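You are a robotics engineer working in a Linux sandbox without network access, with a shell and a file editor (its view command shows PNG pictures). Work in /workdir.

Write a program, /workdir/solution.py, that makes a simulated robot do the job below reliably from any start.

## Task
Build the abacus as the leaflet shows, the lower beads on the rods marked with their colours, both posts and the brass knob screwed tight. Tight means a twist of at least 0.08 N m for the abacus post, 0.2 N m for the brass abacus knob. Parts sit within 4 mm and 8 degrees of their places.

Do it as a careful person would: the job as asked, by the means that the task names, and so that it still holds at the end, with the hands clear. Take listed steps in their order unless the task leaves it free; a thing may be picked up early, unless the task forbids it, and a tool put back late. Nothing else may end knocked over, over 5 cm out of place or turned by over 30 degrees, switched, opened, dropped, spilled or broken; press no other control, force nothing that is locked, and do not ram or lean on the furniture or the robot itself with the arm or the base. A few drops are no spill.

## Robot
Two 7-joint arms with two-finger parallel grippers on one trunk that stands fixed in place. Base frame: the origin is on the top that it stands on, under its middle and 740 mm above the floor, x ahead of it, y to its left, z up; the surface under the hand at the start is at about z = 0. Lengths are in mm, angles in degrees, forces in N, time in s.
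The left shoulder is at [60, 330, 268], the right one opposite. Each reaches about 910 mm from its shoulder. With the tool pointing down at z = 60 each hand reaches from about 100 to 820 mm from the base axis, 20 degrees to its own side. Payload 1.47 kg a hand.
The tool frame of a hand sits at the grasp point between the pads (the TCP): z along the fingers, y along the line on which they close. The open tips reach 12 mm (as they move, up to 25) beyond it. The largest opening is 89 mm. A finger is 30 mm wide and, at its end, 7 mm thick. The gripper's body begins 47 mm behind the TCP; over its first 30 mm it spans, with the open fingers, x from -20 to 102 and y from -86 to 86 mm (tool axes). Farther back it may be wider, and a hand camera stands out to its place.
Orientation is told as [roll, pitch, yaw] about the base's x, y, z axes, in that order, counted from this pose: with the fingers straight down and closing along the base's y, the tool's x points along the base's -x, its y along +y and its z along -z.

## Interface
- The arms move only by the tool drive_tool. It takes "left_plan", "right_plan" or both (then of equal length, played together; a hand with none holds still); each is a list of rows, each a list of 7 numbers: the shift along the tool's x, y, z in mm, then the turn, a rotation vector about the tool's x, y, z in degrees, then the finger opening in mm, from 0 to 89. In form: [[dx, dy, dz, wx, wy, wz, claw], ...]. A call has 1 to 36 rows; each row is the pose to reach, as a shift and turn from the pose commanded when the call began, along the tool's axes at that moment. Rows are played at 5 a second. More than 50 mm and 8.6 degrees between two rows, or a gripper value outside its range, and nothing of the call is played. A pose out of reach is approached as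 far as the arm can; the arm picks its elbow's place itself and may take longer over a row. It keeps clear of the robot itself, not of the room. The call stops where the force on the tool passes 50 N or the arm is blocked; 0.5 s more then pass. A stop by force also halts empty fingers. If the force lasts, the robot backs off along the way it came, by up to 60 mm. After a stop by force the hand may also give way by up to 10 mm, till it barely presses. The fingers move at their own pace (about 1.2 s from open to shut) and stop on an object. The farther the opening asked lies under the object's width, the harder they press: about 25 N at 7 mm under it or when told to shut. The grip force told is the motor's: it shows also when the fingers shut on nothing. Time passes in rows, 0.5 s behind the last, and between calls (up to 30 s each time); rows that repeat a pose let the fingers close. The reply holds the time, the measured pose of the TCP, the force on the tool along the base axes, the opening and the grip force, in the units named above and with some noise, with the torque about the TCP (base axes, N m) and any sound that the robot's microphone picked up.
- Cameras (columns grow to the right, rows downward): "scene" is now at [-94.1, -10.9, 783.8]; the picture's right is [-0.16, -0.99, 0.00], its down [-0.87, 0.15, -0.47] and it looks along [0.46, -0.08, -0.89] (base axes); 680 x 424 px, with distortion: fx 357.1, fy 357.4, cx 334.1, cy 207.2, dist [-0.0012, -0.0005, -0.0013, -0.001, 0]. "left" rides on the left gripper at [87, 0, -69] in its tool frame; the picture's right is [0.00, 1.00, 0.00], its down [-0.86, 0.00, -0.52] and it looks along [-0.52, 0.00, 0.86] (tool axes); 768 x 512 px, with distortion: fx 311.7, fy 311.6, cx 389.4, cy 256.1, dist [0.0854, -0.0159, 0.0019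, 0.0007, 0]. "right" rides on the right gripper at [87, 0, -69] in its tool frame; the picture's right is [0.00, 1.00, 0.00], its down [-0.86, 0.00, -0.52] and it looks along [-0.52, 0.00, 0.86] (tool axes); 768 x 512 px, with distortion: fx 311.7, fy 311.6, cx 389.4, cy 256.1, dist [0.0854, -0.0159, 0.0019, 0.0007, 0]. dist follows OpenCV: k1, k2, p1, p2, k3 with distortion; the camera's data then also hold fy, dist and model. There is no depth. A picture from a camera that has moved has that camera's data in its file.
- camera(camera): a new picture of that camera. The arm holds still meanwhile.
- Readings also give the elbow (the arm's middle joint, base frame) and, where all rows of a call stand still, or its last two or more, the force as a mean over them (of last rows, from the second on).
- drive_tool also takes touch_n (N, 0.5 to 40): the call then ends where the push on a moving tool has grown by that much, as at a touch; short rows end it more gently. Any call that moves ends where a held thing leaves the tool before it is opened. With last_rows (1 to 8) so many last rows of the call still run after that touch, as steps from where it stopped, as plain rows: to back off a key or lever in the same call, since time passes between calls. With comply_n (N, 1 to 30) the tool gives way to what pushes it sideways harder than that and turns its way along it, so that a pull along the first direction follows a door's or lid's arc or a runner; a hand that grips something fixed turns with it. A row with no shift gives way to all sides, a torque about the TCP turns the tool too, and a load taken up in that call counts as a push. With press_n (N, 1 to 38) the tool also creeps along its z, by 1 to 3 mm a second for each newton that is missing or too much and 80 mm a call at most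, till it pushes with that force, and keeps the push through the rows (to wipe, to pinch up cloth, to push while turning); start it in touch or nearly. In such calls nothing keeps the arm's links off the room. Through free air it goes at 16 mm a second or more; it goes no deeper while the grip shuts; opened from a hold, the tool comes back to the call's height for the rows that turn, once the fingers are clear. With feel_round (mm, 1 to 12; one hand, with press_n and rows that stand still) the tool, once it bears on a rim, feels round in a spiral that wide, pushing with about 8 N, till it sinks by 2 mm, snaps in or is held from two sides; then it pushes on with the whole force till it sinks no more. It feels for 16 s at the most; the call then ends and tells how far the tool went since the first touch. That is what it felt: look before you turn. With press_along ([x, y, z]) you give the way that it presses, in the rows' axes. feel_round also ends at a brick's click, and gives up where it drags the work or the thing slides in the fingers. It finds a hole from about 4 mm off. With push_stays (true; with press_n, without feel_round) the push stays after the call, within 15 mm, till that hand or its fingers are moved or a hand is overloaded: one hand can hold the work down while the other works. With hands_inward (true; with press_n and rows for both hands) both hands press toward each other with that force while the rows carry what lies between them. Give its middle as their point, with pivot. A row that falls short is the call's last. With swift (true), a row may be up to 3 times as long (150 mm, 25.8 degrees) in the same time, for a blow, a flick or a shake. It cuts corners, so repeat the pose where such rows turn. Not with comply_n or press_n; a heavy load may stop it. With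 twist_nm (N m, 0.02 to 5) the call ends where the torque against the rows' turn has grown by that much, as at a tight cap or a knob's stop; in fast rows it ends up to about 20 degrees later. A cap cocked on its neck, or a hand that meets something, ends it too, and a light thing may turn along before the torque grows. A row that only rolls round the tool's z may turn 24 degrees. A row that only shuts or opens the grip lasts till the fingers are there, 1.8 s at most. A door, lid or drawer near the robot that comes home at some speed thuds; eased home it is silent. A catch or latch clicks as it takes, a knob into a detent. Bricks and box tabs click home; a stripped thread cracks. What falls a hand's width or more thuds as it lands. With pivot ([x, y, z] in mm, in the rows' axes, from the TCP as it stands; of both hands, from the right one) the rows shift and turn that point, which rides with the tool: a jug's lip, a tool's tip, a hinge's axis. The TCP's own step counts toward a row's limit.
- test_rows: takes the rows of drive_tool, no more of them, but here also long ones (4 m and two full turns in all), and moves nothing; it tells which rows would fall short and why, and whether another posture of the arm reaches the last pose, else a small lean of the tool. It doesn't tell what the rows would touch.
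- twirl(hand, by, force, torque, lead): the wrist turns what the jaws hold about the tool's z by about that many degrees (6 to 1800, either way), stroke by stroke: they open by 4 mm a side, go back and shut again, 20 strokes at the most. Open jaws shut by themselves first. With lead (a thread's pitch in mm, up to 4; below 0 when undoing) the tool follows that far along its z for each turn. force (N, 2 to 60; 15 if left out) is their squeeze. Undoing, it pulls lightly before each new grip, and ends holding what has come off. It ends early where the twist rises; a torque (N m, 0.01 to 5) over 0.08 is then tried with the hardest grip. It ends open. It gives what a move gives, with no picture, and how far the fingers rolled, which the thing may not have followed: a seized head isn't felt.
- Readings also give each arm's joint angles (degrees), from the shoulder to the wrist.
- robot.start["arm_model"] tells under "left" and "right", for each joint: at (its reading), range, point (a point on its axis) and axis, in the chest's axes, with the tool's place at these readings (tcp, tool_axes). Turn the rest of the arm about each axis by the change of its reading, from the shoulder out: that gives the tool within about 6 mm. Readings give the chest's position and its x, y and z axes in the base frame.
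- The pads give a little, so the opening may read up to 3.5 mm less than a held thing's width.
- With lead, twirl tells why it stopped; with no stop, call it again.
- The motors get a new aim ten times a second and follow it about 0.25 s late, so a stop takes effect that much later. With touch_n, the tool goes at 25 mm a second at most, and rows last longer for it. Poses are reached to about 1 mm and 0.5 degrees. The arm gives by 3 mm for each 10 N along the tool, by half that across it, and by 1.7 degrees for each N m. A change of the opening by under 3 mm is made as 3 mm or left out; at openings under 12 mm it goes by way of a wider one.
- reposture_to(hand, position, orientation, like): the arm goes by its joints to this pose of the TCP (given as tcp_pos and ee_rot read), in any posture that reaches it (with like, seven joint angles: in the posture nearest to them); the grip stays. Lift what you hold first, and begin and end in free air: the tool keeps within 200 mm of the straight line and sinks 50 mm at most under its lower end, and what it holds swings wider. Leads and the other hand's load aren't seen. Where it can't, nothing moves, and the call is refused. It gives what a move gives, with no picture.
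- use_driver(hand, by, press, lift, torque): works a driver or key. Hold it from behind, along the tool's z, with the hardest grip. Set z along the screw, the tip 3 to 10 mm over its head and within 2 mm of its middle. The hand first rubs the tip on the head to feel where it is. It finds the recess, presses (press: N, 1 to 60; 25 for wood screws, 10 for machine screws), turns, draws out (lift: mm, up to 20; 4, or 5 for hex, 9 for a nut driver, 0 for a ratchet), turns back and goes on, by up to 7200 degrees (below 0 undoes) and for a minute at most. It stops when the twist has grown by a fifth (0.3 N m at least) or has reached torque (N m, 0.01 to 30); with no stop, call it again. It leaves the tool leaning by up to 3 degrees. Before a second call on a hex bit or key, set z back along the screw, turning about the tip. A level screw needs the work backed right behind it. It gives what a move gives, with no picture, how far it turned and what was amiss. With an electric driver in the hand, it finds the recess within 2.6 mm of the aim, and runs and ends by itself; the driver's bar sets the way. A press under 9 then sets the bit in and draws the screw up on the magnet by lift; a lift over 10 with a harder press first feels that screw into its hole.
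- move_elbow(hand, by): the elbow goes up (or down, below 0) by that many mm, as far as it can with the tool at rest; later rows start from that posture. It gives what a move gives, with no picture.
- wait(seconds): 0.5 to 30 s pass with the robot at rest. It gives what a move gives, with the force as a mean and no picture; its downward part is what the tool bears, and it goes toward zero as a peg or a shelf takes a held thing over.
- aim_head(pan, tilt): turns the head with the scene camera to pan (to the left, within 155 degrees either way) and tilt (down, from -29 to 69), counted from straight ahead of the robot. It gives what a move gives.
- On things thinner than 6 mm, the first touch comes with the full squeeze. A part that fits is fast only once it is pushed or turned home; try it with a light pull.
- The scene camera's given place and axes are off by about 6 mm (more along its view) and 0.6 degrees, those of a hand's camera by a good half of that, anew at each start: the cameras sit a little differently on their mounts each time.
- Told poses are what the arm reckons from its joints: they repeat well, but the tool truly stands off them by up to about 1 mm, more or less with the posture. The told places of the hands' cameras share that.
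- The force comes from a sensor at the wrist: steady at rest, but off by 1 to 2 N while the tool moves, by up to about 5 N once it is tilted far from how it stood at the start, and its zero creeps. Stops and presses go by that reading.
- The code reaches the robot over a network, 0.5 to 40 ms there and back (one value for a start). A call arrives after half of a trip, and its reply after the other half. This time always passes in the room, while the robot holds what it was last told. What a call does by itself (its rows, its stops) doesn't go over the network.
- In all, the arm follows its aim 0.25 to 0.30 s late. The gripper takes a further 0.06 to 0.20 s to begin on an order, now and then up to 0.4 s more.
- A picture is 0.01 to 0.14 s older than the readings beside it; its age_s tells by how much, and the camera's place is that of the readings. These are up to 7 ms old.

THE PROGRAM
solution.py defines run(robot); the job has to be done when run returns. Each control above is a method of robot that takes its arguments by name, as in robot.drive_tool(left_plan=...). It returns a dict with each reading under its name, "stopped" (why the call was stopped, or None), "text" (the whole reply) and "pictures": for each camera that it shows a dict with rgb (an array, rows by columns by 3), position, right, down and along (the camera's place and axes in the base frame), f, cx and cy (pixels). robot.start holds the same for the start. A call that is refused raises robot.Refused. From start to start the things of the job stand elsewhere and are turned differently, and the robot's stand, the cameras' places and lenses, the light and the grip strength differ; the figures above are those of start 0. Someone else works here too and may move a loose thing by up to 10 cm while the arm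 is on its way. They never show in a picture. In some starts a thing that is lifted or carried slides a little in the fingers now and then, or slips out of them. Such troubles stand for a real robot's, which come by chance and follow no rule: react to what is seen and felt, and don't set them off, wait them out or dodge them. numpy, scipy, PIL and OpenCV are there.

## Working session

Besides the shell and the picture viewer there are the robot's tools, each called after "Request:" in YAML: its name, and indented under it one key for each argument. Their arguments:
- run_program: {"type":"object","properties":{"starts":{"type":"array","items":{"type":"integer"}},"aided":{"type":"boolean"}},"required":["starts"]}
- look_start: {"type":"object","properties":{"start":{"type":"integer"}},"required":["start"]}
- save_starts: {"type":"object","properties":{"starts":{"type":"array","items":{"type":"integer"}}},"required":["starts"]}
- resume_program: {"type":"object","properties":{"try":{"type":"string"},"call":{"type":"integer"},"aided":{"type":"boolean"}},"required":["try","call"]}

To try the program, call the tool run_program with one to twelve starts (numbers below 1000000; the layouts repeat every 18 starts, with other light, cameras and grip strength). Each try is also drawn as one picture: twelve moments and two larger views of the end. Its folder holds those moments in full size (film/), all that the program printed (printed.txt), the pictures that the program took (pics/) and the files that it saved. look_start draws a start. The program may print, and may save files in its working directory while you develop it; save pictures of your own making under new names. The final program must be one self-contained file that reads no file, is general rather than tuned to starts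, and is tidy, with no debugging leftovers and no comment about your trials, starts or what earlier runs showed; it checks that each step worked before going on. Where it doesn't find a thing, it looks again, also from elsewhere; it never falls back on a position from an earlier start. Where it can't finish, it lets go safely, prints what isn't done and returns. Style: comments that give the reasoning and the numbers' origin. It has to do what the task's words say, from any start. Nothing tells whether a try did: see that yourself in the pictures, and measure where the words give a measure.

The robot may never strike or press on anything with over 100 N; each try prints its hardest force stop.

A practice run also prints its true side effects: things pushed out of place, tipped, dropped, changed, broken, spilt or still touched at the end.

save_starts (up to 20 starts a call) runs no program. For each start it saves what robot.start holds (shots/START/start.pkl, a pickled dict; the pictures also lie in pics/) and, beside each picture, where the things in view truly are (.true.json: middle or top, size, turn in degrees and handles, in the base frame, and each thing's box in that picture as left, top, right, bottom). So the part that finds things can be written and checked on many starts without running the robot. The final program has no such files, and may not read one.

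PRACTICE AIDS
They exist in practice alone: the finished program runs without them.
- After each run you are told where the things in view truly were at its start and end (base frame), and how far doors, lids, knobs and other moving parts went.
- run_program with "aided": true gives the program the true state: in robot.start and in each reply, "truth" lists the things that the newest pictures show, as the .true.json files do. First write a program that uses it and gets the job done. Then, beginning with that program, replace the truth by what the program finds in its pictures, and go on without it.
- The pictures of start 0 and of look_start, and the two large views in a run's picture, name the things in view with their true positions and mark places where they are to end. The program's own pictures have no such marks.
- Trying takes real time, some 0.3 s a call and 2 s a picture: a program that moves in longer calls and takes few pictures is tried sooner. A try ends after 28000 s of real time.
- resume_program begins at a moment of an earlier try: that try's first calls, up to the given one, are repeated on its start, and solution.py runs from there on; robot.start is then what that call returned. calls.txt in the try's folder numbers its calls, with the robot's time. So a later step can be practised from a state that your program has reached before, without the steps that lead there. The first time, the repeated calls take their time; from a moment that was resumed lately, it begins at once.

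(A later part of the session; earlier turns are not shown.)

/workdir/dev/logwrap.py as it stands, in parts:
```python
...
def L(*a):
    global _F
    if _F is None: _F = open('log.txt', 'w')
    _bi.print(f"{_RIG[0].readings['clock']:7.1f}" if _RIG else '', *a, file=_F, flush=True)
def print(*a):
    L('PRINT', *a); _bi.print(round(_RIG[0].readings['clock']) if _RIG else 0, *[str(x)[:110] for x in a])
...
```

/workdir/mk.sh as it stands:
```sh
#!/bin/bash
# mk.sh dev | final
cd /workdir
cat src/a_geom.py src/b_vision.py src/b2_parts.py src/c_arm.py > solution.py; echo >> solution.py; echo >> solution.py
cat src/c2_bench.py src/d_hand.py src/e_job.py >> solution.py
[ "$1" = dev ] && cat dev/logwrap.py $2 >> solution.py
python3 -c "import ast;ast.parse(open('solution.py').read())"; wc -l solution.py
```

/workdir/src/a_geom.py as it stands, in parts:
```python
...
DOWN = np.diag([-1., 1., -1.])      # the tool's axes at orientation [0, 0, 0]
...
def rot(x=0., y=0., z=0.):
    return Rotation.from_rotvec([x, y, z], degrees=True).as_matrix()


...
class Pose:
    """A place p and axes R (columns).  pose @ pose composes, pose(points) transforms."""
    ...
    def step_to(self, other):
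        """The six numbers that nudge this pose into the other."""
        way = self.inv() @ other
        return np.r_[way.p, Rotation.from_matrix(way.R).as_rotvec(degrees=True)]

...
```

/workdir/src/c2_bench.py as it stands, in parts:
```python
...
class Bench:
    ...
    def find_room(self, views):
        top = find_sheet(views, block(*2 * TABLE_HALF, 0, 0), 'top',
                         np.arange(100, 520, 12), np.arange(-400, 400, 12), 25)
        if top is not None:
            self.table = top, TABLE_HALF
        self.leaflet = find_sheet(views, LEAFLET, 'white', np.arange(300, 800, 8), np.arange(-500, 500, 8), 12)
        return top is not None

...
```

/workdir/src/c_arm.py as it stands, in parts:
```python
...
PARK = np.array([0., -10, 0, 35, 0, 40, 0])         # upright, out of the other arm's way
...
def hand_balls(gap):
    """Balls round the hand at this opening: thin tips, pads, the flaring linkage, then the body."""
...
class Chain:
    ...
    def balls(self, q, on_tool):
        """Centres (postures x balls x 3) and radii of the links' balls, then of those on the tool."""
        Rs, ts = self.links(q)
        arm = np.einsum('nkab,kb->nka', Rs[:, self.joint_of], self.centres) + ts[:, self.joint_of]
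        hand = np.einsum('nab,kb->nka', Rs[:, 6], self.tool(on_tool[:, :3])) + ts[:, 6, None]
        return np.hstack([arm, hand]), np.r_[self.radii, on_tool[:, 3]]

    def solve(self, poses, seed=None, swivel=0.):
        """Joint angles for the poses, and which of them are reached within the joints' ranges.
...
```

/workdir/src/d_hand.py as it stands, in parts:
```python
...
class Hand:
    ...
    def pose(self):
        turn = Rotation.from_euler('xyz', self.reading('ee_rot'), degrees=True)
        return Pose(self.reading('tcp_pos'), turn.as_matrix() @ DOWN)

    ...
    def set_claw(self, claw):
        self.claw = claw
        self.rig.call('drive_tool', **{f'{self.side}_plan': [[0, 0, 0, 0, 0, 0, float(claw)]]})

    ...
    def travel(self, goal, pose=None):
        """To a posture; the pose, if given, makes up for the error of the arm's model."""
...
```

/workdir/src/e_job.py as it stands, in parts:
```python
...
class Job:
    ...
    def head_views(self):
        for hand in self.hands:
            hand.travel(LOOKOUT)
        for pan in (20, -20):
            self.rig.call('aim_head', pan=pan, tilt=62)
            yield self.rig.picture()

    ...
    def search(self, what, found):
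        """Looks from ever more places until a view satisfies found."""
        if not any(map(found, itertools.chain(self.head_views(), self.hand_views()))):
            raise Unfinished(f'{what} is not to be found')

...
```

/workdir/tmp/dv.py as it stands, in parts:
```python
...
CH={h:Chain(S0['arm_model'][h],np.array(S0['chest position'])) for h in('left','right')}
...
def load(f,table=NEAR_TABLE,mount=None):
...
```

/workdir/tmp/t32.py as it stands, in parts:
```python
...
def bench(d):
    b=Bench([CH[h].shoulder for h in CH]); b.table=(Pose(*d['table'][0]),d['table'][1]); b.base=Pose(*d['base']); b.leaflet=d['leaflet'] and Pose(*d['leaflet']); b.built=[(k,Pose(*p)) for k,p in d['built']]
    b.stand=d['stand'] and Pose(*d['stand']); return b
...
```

View /workdir/tmp/o.png

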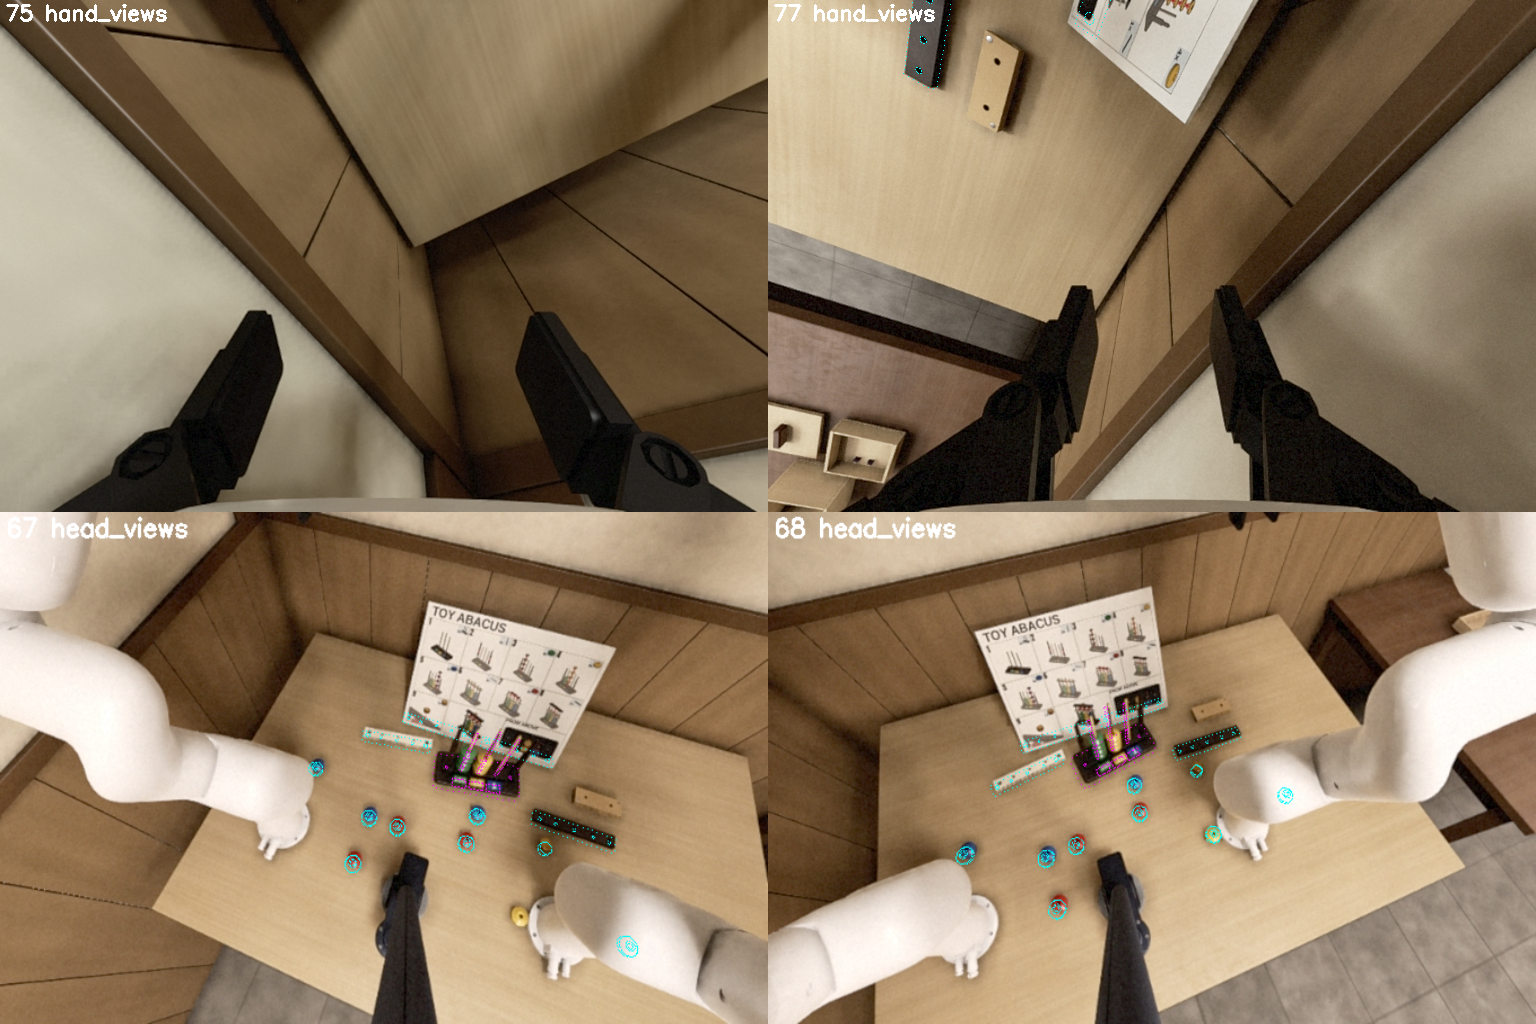

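```bash
cd /workdir; cat tmp/fake.py; cat tmp/t11.py; ls runs/014_start4/film; cat > tmp/t41.py <<'E'
exec(open('tmp/dv.py').read())
for q in ([60,59,2,64,48,78,-123],[57,59,11,66,42,72,-120]):
    c,r=CH['left'].balls(np.array(q,float),hand_balls(50)[-8:])
    print(np.c_[c[0],r].round())
d=pickle.load(open('runs/014_start4/p045.pkl','rb')); print(d['base'][0],d['built'])
E
python3 tmp/t41.py | cut -c1-200 | head -60; grep -n -B1 -A1 "519\.\|517\." runs/014_start4/calls.txt | cut -c1-300
```

```text
exec(open('/workdir/tmp/dv.py').read())
class Fake:
    class Refused(Exception): pass
    def __init__(s,k): s.start=pickle.load(open(f'/workdir/shots/{k}/start.pkl','rb'))
def setq(job,h,q):
    hand=[x for x in job.hands if x.side==h][0]; p,R=hand.chain.tool_at(q); r=job.rig.readings
    r[h+'_joint angles']=list(q); r[h+'_tcp_pos']=list(p[0]); r[h+'_ee_rot']=list(Rotation.from_matrix(R[0]@DOWN).as_euler('xyz',degrees=True))
exec(open('/workdir/tmp/fake.py').read())
import json
for k in map(int,sys.argv[1:]):
    job=Job(Fake(k)); B=job.bench; t0=time.time()
    f=f'runs/009_start{k}/bench.pk'
    if os.path.exists(f):
        B.table,B.leaflet,B.base,B.stand,L=pickle.load(open(f,'rb')); B.loose=[Part(a,b,1.,2.) for a,b,c in L if c<10 and (a in COLOURS or c<2.5)]
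    else:
        tr=json.load(open(glob.glob(f'shots/{k}/pics/*scene*.true.json')[0]))['things']; B.table=flat(400,0),np.array([600.,900])
        B.base=flat(*tr[0]['centre'][:2],tr[0]['yaw']); B.loose=[Part(t['name'].split()[0],flat(*t['centre'][:2]),1.,2.) for t in tr[1:] if 'bead' in t['name']]
    for h in CH: setq(job,h,PARK)
    out=[]
    for kind,x in (('post',-81),('post',81),('green',-44),('blue',44),('beam',0),('knob',0)):
        out.append(''.join(h.side[0] for h in job.hands if job.placing(h,kind,flat(x,0),grip_pose(SHAPES[kind],0).inv())))
    print(k,B.base.p[:2],round(B.base.yaw),out,round(time.time()-t0,1))
    bu=[h for h in job.hands if h.side[0] in out[2]]
    allp=list(B.loose)
    for p in [p for p in allp if p.kind in COLOURS]:
        if any(job.grips(h,p,[0],[0]) for h in bu): continue
        w=cheapest([w for h in job.hands for w in job.grips(h,p,[0,-15,-26,20,35,50,65],SWIVELS)])
        print('    ',p.kind,p.pose.p[:2].round(),None if w is None else (w.hand.side,round(w.cost),int(w.length),round(np.degrees(np.arcsin(w.goal.R[2,0]))),w.q.round().astype(int).tolist()))
    print('   ',round(time.time()-t0,1))
00_0s.png
01_12s.png
02_34s.png
03_71s.png
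04_92s.png
05_108s.png
06_224s.png
07_320s.png
08_423s.png
09_527s.png
10_585s.png
11_670s.png
[[  60.  330.  268.   62.]
 [   6.  299.  268.   62.]
 [  31.  244.  304.   55.]
 [  66.  200.  338.   58.]
 [ 120.  226.  340.   58.]
 [ 150.  174.  376.   52.]
 [ 162.   69.  376.   62.]
 [ 232.  108.  373.   62.]
 [ 254.  -12.  392.   58.]
 [ 281.  -64.  353.   52.]
 [ 309. -116.  315.   52.]
 [ 332. -161.  283.   52.]
 [ 345. -219.  269.   50.]
 [ 364. -185.  237.   50.]
 [ 404. -254.  227.   48.]
 [ 371. -263.  198.   44.]
 [ 310. -288.   90.   17.]
 [ 324. -284.  102.   17.]
 [ 306. -273.   90.   17.]
 [ 320. -269.  102.   17.]
 [ 207. -308.  177.   21.]
 [ 225. -303.  192.   22.]
 [ 262. -293.  182.   18.]
 [ 343. -271.  175.   52.]]
[[  60.  330.  268.   62.]
 [   8.  296.  268.   62.]
 [  36.  243.  304.   55.]
 [  73.  200.  338.   58.]
 [ 125.  229.  340.   58.]
 [ 158.  179.  376.   52.]
 [ 168.   74.  382.   62.]
 [ 238.  110.  369.   62.]
 [ 258.  -10.  389.   58.]
 [ 279.  -64.  350.   52.]
 [ 299. -119.  311.   52.]
 [ 317. -165.  277.   52.]
 [ 324. -224.  263.   50.]
 [ 344. -192.  230.   50.]
 [ 383. -262.  224.   48.]
 [ 350. -272.  195.   44.]
 [ 290. -298.   86.   17.]
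 [ 304. -294.   98.   17.]
 [ 286. -283.   86.   17.]
 [ 300. -279.   98.   17.]
 [ 187. -319.  173.   21.]
 [ 204. -314.  188.   22.]
 [ 241. -303.  178.   18.]
 [ 322. -280.  171.   52.]]
[ 328.77 -121.01    0.  ] [('post', (array([-81.,   0.,  21.]), array([[1., 0., 0.],
       [0., 1., 0.],
       [0., 0., 1.]]))), ('post', (array([81.,  0., 21.]), array([[1., 0., 0.],
       [0., 1., 0.],
       [0., 0., 1.]]))), ('green', (array([-44.,   0.,  32.]), array([[1., 0., 0.],
       [0., 1., 0.],
       [0., 0., 1.]]))), ('green', (array([-44.,   0.,  52.]), array([[1., 0., 0.],
       [0., 1., 0.],
       [0., 0., 1.]]))), ('green', (array([-44.,   0.,  72.]), array([[1., 0., 0.],
       [0., 1., 0.],
       [0., 0., 1.]])))]
207-207 516.0 s drive_tool
208:208 517.0 s wait
209:209 517.0 s camera
210:210 517.6 s test_rows
211:211 519.8 s drive_tool
212-212 521.6 s drive_tool
```

```bash
cd /workdir; cat > dev/x_oracle.py <<'E'
import re
def run(robot):
    job = Job(robot); rig = job.rig; l, r = job.hands
    job.bench.find_room(list(job.head_views()))
    r.travel(PARK)
    def probe(hand, poses, claw):
        rows = [[*hand.pose.step_to(p).tolist(), claw] for p in poses]
        return robot.test_rows(**{hand.side + '_plan': rows})['text']
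    p = Pose([250, -200, 330], rot(z=90) @ DOWN)
    q = l.chain.solve([p])[0][0]; l.travel(q, p); L(l.q)
    col = np.array([60, -330, 0.])
    for claw in (0, 50, 89):
      if claw != l.claw: l.set_claw(claw)
      for az in (0, 45):
        for tilt, spin in ((0, 0), (0, 90), (0, 180), (20, 0), (35, 0), (50, 0), (65, 0), (-26, 180), (20, 90), (35, 90)):
          out = []
          for z in (28, 48):
            # tool leaning away from the column; az: side of the column that it comes from
            if spin == 90: R = rot(z=az) @ DOWN @ rot(y=tilt) @ rot(z=-90)
            else: R = rot(z=az + spin) @ DOWN @ rot(y=tilt)
            at = lambda rr, zz=z: Pose(col + rot(z=az) @ [rr, 0, zz], R)
            t = probe(l, [at(230, 200), at(200)] + [at(x) for x in range(160, 60, -5)], claw)
            m = re.search(r'row (\d+): ([^;]*); short by ([\d.]+)', t)
            out.append((z, 175 - 5 * int(m[1]), m[2][-14:], m[3]) if m else (z, t[:60]))
          L(claw, az, tilt, spin, np.round(R[:, 2], 2), out)
    L(t)
E
./mk.sh dev dev/x_oracle.py
```

```text
1494 solution.py
```

Request:
run_program:
  starts: [4]
  aided: true

```text
start 4: the program ran to its end; ended at 24 s after 133 calls; force stops 0; side effects: none; picture: runs/015_start4/film.png
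truly, at the start (base frame, mm): toy abacus base middle [328.0, -121.0, 103.0], turned -164.0 degrees; green abacus bead middle [353.0, 81.0, 10.0], turned -5.0 degrees; green abacus bead middle [436.0, 63.0, 10.0], turned -40.0 degrees; green abacus bead middle [155.0, -323.0, 10.0], turned 129.0 degrees; green abacus bead middle [56.0, 78.0, 10.0], turned 5.0 degrees; yellow abacus bead middle [157.0, -218.0, 10.0], turned 73.0 degrees; yellow abacus bead middle [507.0, -160.0, 10.0], turned 86.0 degrees; yellow abacus bead middle [628.0, -344.0, 10.0], turned -18.0 degrees; yellow abacus bead middle [191.0, 191.0, 10.0], turned -169.0 degrees; blue abacus bead middle [409.0, -4.0, 10.0], turned -2.0 degrees; blue abacus bead middle [185.0, 50.0, 10.0], turned 28.0 degrees; blue abacus bead middle [495.0, -53.0, 10.0], turned -36.0 degrees; red abacus bead middle [242.0, -249.0, 10.0], turned 4.0 degrees; red abacus bead middle [526.0, 33.0, 10.0], turned 78.0 degrees; red abacus bead middle [373.0, 326.0, 10.0], turned 68.0 degrees; white abacus beam middle [473.0, 208.0, 6.0], turned 16.0 degrees
truly, at the end (base frame, mm): toy abacus base middle [328.0, -121.0, 103.0], turned -164.0 degrees; green abacus bead middle [353.0, 81.0, 10.0], turned -5.0 degrees; green abacus bead middle [436.0, 63.0, 10.0], turned -40.0 degrees; green abacus bead middle [56.0, 78.0, 10.0], turned 5.0 degrees; yellow abacus bead middle [157.0, -218.0, 10.0], turned 73.0 degrees; yellow abacus bead middle [507.0, -160.0, 10.0], turned 86.0 degrees; yellow abacus bead middle [628.0, -344.0, 10.0], turned -18.0 degrees; yellow abacus bead middle [191.0, 191.0, 10.0], turned -169.0 degrees; blue abacus bead middle [409.0, -4.0, 10.0], turned -2.0 degrees; blue abacus bead middle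 [185.0, 50.0, 10.0], turned 28.0 degrees; blue abacus bead middle [495.0, -53.0, 10.0], turned -36.0 degrees; red abacus bead middle [242.0, -249.0, 10.0], turned 4.0 degrees; red abacus bead middle [526.0, 33.0, 10.0], turned 78.0 degrees; red abacus bead middle [373.0, 326.0, 10.0], turned 68.0 degrees; white abacus beam middle [473.0, 208.0, 6.0], turned 16.0 degrees; black abacus rail middle [380.0, -382.0, 7.0], turned 82.0 degrees
```

```bash
cd /workdir; tail -66 runs/015_start4/log.txt | cut -c1-700
```

```text
   17.7   repost  l [250.0, -200.0, 329.9] [0.0, -0.1, 90.0] g88.7 F[-0.1, 0.1, 0.3] q[69, 18, 2, 78, -1, 85, -19]   
   17.7 [ 68.6  17.7   2.1  77.6  -0.6  84.8 -19.3]
   20.5   drive_  l [249.5, -200.3, 329.9] [0.0, -0.1, 90.0] g0.0 F[-0.1, -0.1, 0.2] q[69, 18, 2, 78, -1, 85, -19]   
   20.5 0 0 0 0 [ 0.  0. -1.] [(28, 160, "e robot's body", '23.0'), (48, 160, "e robot's body", '23.0')]
   20.5 0 0 0 90 [ 0.  0. -1.] [(28, 130, "e robot's body", '7.0'), (48, 130, "e robot's body", '7.0')]
   20.5 0 0 0 180 [ 0.  0. -1.] [(28, 125, "e robot's body", '4.0'), (48, 130, ' the other arm', '5.0')]
   20.5 0 0 20 0 [-0.3  0.  -0.9] [(28, 170, 'm is stretched', '31.0'), (48, 170, 'm is stretched', '31.0')]
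   20.5 0 0 35 0 [-0.6  0.  -0.8] [(28, 170, 'm is stretched', '40.0'), (48, 170, 'm is stretched', '40.0')]
   20.5 0 0 50 0 [-0.8  0.  -0.6] [(28, 170, 'm is stretched', '47.0'), (48, 170, 'm is stretched', '47.0')]
   20.5 0 0 65 0 [-0.9  0.  -0.4] [(28, 170, 'm is stretched', '49.0'), (48, 170, 'm is stretched', '49.0')]
   20.5 0 0 -26 180 [-0.4  0.  -0.9] [(28, 170, 'm is stretched', '91.0'), (48, 170, 'm is stretched', '91.0')]
   20.5 0 0 20 90 [-0.3  0.  -0.9] [(28, 170, 'm is stretched', '43.0'), (48, 170, 'm is stretched', '43.0')]
   20.5 0 0 35 90 [-0.6  0.  -0.8] [(28, 170, 'm is stretched', '67.0'), (48, 170, 'm is stretched', '67.0')]
   20.5 0 45 0 0 [ 0.  0. -1.] [(28, 160, "e robot's body", '16.0'), (48, 160, "e robot's body", '16.0')]
   20.5 0 45 0 90 [ 0.  0. -1.] [(28, 125, ' the other arm', '6.0'), (48, 125, ' the other arm', '6.0')]
   20.5 0 45 0 180 [ 0.  0. -1.] [(28, 130, ' the other arm', '4.0'), (48, 130, ' the other arm', '4.0')]
   20.5 0 45 20 0 [-0.2 -0.2 -0.9] [(28, 135, "e robot's body", '6.0'), (48, 135, "e robot's body", '5.0')]
   20.5 0 45 35 0 [-0.4 -0.4 -0.8] [(28, 105, "e robot's body", '4.0'), (48, 105, "e robot's body", '4.0')]
   20.5 0 45 50 0 [-0.5 -0.5 -0.6] [(28, 90, "e robot's body", '7.0'), (48, 105, "e robot's body", '3.0')]
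   20.5 0 45 65 0 [-0.6 -0.6 -0.4] [(28, 100, "e robot's body", '6.0'), (48, 105, "e robot's body", '3.0')]
   20.5 0 45 -26 180 [-0.3 -0.3 -0.9] [(28, 90, "e robot's body", '3.0'), (48, 100, "e robot's body", '3.0')]
   20.5 0 45 20 90 [-0.2 -0.2 -0.9] [(28, 110, "e robot's body", '5.0'), (48, 100, "e robot's body", '3.0')]
   20.5 0 45 35 90 [-0.4 -0.4 -0.8] [(28, 95, "e robot's body", '5.0'), (48, 95, "e robot's body", '4.0')]
   22.2   drive_  l [249.6, -200.4, 329.7] [0.0, -0.1, 90.0] g50.0 F[0.0, 0.0, 0.0] q[69, 18, 2, 78, -1, 85, -19]   
   22.2 50 0 0 0 [ 0.  0. -1.] [(28, 160, "e robot's body", '23.0'), (48, 160, "e robot's body", '23.0')]
   22.2 50 0 0 90 [ 0.  0. -1.] [(28, 155, "e robot's body", '4.0'), (48, 145, "e robot's body", '4.0')]
   22.2 50 0 0 180 [ 0.  0. -1.] [(28, 125, "e robot's body", '4.0'), (48, 130, ' the other arm', '5.0')]
   22.2 50 0 20 0 [-0.3  0.  -0.9] [(28, 170, 'm is stretched', '31.0'), (48, 170, 'm is stretched', '31.0')]
   22.2 50 0 35 0 [-0.6  0.  -0.8] [(28, 170, 'm is stretched', '41.0'), (48, 170, 'm is stretched', '41.0')]
   22.2 50 0 50 0 [-0.8  0.  -0.6] [(28, 170, 'm is stretched', '47.0'), (48, 170, 'm is stretched', '47.0')]
   22.2 50 0 65 0 [-0.9  0.  -0.4] [(28, 170, 'm is stretched', '49.0'), (48, 170, 'm is stretched', '49.0')]
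   22.2 50 0 -26 180 [-0.4  0.  -0.9] [(28, 170, 'm is stretched', '91.0'), (48, 170, 'm is stretched', '91.0')]
   22.2 50 0 20 90 [-0.3  0.  -0.9] [(28, 170, 'm is stretched', '44.0'), (48, 170, 'm is stretched', '44.0')]
   22.2 50 0 35 90 [-0.6  0.  -0.8] [(28, 170, 'm is stretched', '67.0'), (48, 170, 'm is stretched', '67.0')]
   22.2 50 45 0 0 [ 0.  0. -1.] [(28, 160, "e robot's body", '16.0'), (48, 160, "e robot's body", '16.0')]
   22.2 50 45 0 90 [ 0.  0. -1.] [(28, 150, "e robot's body", '3.0'), (48, 140, "e robot's body", '4.0')]
   22.2 50 45 0 180 [ 0.  0. -1.] [(28, 130, ' the other arm', '4.0'), (48, 130, ' the other arm', '4.0')]
   22.2 50 45 20 0 [-0.2 -0.2 -0.9] [(28, 135, "e robot's body", '6.0'), (48, 135, "e robot's body", '5.0')]
   22.2 50 45 35 0 [-0.4 -0.4 -0.8] [(28, 105, "e robot's body", '4.0'), (48, 105, "e robot's body", '4.0')]
   22.2 50 45 50 0 [-0.5 -0.5 -0.6] [(28, 90, "e robot's body", '6.0'), (48, 100, "e robot's body", '6.0')]
   22.2 50 45 65 0 [-0.6 -0.6 -0.4] [(28, 100, "e robot's body", '4.0'), (48, 100, "e robot's body", '6.0')]
   22.2 50 45 -26 180 [-0.3 -0.3 -0.9] [(28, 85, "e robot's body", '7.0'), (48, 95, "e robot's body", '7.0')]
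   22.2 50 45 20 90 [-0.2 -0.2 -0.9] [(28, 120, "e robot's body", '6.0'), (48, 115, "e robot's body", '6.0')]
   22.2 50 45 35 90 [-0.4 -0.4 -0.8] [(28, 115, "e robot's body", '5.0'), (48, 115, "e robot's body", '5.0')]
   23.7   drive_  l [249.6, -200.4, 329.7] [0.0, -0.1, 90.0] g88.7 F[-0.1, 0.0, 0.0] q[69, 18, 2, 78, -1, 85, -19]   
   23.7 89 0 0 0 [ 0.  0. -1.] [(28, 160, "e robot's body", '23.0'), (48, 160, "e robot's body", '23.0')]
   23.7 89 0 0 90 [ 0.  0. -1.] [(28, 160, "e robot's body", '9.0'), (48, 155, "e robot's body", '5.0')]
   23.7 89 0 0 180 [ 0.  0. -1.] [(28, 125, "e robot's body", '4.0'), (48, 130, ' the other arm', '5.0')]
   23.7 89 0 20 0 [-0.3  0.  -0.9] [(28, 170, 'm is stretched', '31.0'), (48, 170, 'm is stretched', '31.0')]
   23.7 89 0 35 0 [-0.6  0.  -0.8] [(28, 170, 'm is stretched', '41.0'), (48, 170, 'm is stretched', '41.0')]
   23.7 89 0 50 0 [-0.8  0.  -0.6] [(28, 170, 'm is stretched', '47.0'), (48, 170, 'm is stretched', '47.0')]
   23.7 89 0 65 0 [-0.9  0.  -0.4] [(28, 170, 'm is stretched', '49.0'), (48, 170, 'm is stretched', '49.0')]
   23.7 89 0 -26 180 [-0.4  0.  -0.9] [(28, 170, 'm is stretched', '91.0'), (48, 170, 'm is stretched', '91.0')]
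   23.7 89 0 20 90 [-0.3  0.  -0.9] [(28, 170, 'm is stretched', '44.0'), (48, 170, 'm is stretched', '44.0')]
   23.7 89 0 35 90 [-0.6  0.  -0.8] [(28, 170, 'm is stretched', '67.0'), (48, 170, 'm is stretched', '67.0')]
   23.7 89 45 0 0 [ 0.  0. -1.] [(28, 160, "e robot's body", '16.0'), (48, 160, "e robot's body", '16.0')]
   23.7 89 45 0 90 [ 0.  0. -1.] [(28, 160, "e robot's body", '4.0'), (48, 150, "e robot's body", '4.0')]
   23.7 89 45 0 180 [ 0.  0. -1.] [(28, 130, ' the other arm', '4.0'), (48, 130, ' the other arm', '4.0')]
   23.7 89 45 20 0 [-0.2 -0.2 -0.9] [(28, 135, "e robot's body", '6.0'), (48, 135, "e robot's body", '5.0')]
   23.7 89 45 35 0 [-0.4 -0.4 -0.8] [(28, 105, "e robot's body", '4.0'), (48, 105, "e robot's body", '4.0')]
   23.7 89 45 50 0 [-0.5 -0.5 -0.6] [(28, 85, "e robot's body", '4.0'), (48, 85, "e robot's body", '5.0')]
   23.7 89 45 65 0 [-0.6 -0.6 -0.4] [(28, 85, "e robot's body", '4.0'), (48, 85, "e robot's body", '4.0')]
   23.7 89 45 -26 180 [-0.3 -0.3 -0.9] [(28, 80, "e robot's body", '6.0'), (48, 85, "e robot's body", '5.0')]
   23.7 89 45 20 90 [-0.2 -0.2 -0.9] [(28, 130, "e robot's body", '6.0'), (48, 130, "e robot's body", '6.0')]
   23.7 89 45 35 90 [-0.4 -0.4 -0.8] [(28, 125, "e robot's body", '5.0'), (48, 125, "e robot's body", '5.0')]
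   23.7 left hand would fall short: row 10, 11, 12, 13, 14, 15, 16, 17, 18, 19, 20, 21, 22 (row 10: the arm would meet the robot's body; short by 5.0 mm and 0.0 degrees; no clear posture reaches the last pose from here)
```

```bash
cd /workdir; cat > tmp/t42.py <<'E'
import json,glob,re,pickle,numpy as np,collections
L=collections.defaultdict(list)
def add(k,name,x,y,yaw=0):
    for e in L[k]:
        if np.hypot(e[1]-x,e[2]-y)<15: return
    L[k].append((name,x,y,yaw))
short=lambda n:[w for w in ('base','green','yellow','blue','red','beam','rail','knob','stand','post') if w in n.split()][0]
for f in glob.glob('shots/*/pics/*.true.json'):
    k=int(f.split('/')[1])%18
    for t in json.load(open(f))['things']:
        try: add(k,short(t['name']),*t['centre'][:2],t['yaw'])
        except Exception as e: pass
for f in sorted(glob.glob('runs/009*/p00*.pkl')+glob.glob('runs/01[34]*/p00*.pkl')+glob.glob('runs/01[34]*/p010.pkl')):
    k=int(f.split('/')[1].split('start')[1])%18; d=pickle.load(open(f,'rb'))
    if d['read']['clock']>46: continue
    for t in d.get('truth') or []:
        try: add(k,short(t['name']),*t['centre'][:2],t['yaw'])
        except Exception as e: pass
for f in glob.glob('runs/01[34]*/log.txt'):
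    k=int(f.split('/')[1].split('start')[1])%18
    for l in open(f):
        if 'survey:' in l:
            for n,x,y,e in eval(l[l.index('['):l.rindex(']')+1]):
                if e>1.0 or n=='post' and e>.5: add(k,n,x,y)
pickle.dump(dict(L),open('tmp/layouts.pk','wb'))
for k in sorted(L):
    o=[]
    for n,x,y,_ in L[k]:
        dc=min(np.hypot(x-60,y-s*330) for s in(1,-1)); dm=np.hypot(x,y)
        if dc<165: o.append(f'{n}({x:.0f},{y:.0f}) col {dc:.0f}')
        if dm<140: o.append(f'{n}({x:.0f},{y:.0f}) mast {dm:.0f}')
    print(k,len(L[k]),'; '.join(o))
E
python3 tmp/t42.py; ls shots
```

```text
0 21 yellow(76,-198) col 133; yellow(76,222) col 109; blue(104,84) mast 134; red(196,-386) col 147
1 21 green(197,304) col 139; yellow(189,-321) col 129
2 21 green(-32,118) mast 122; blue(104,230) col 109; red(62,-64) mast 89; yellow(115,-428) col 112
3 21 blue(223,-319) col 163; red(121,44) mast 129
4 21 green(155,-323) col 95; green(56,78) mast 96; yellow(157,-218) col 148; blue(156,-449) col 153
5 21 green(203,-337) col 143; blue(135,-267) col 98; blue(87,45) mast 98; yellow(154,-445) col 149; knob(2,-177) col 164
6 21 green(94,-2) mast 94; yellow(207,-341) col 147; blue(112,-188) col 151
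7 21 green(75,118) mast 140; blue(224,336) col 164; red(166,213) col 158
8 21 yellow(178,-392) col 133; yellow(118,58) mast 131
9 21 yellow(96,-57) mast 112; yellow(215,294) col 159; blue(133,412) col 110
10 22 yellow(62,-207) col 123; blue(142,228) col 131
11 21 yellow(183,-334) col 123; knob(114,-36) mast 120
12 16 green(177,263) col 135
13 21 green(120,-180) col 162; green(42,-125) mast 132; green(85,30) mast 90; yellow(55,-247) col 83; blue(219,311) col 160; red(38,133) mast 138; blue(85,-466) col 138
14 16 blue(67,88) mast 111
15 16 
16 16 
17 16 blue(147,238) col 127; red(87,14) mast 88
0
1
10
11
12
13
14
15
16
17
2
3
4
5
6
7
8
9
```

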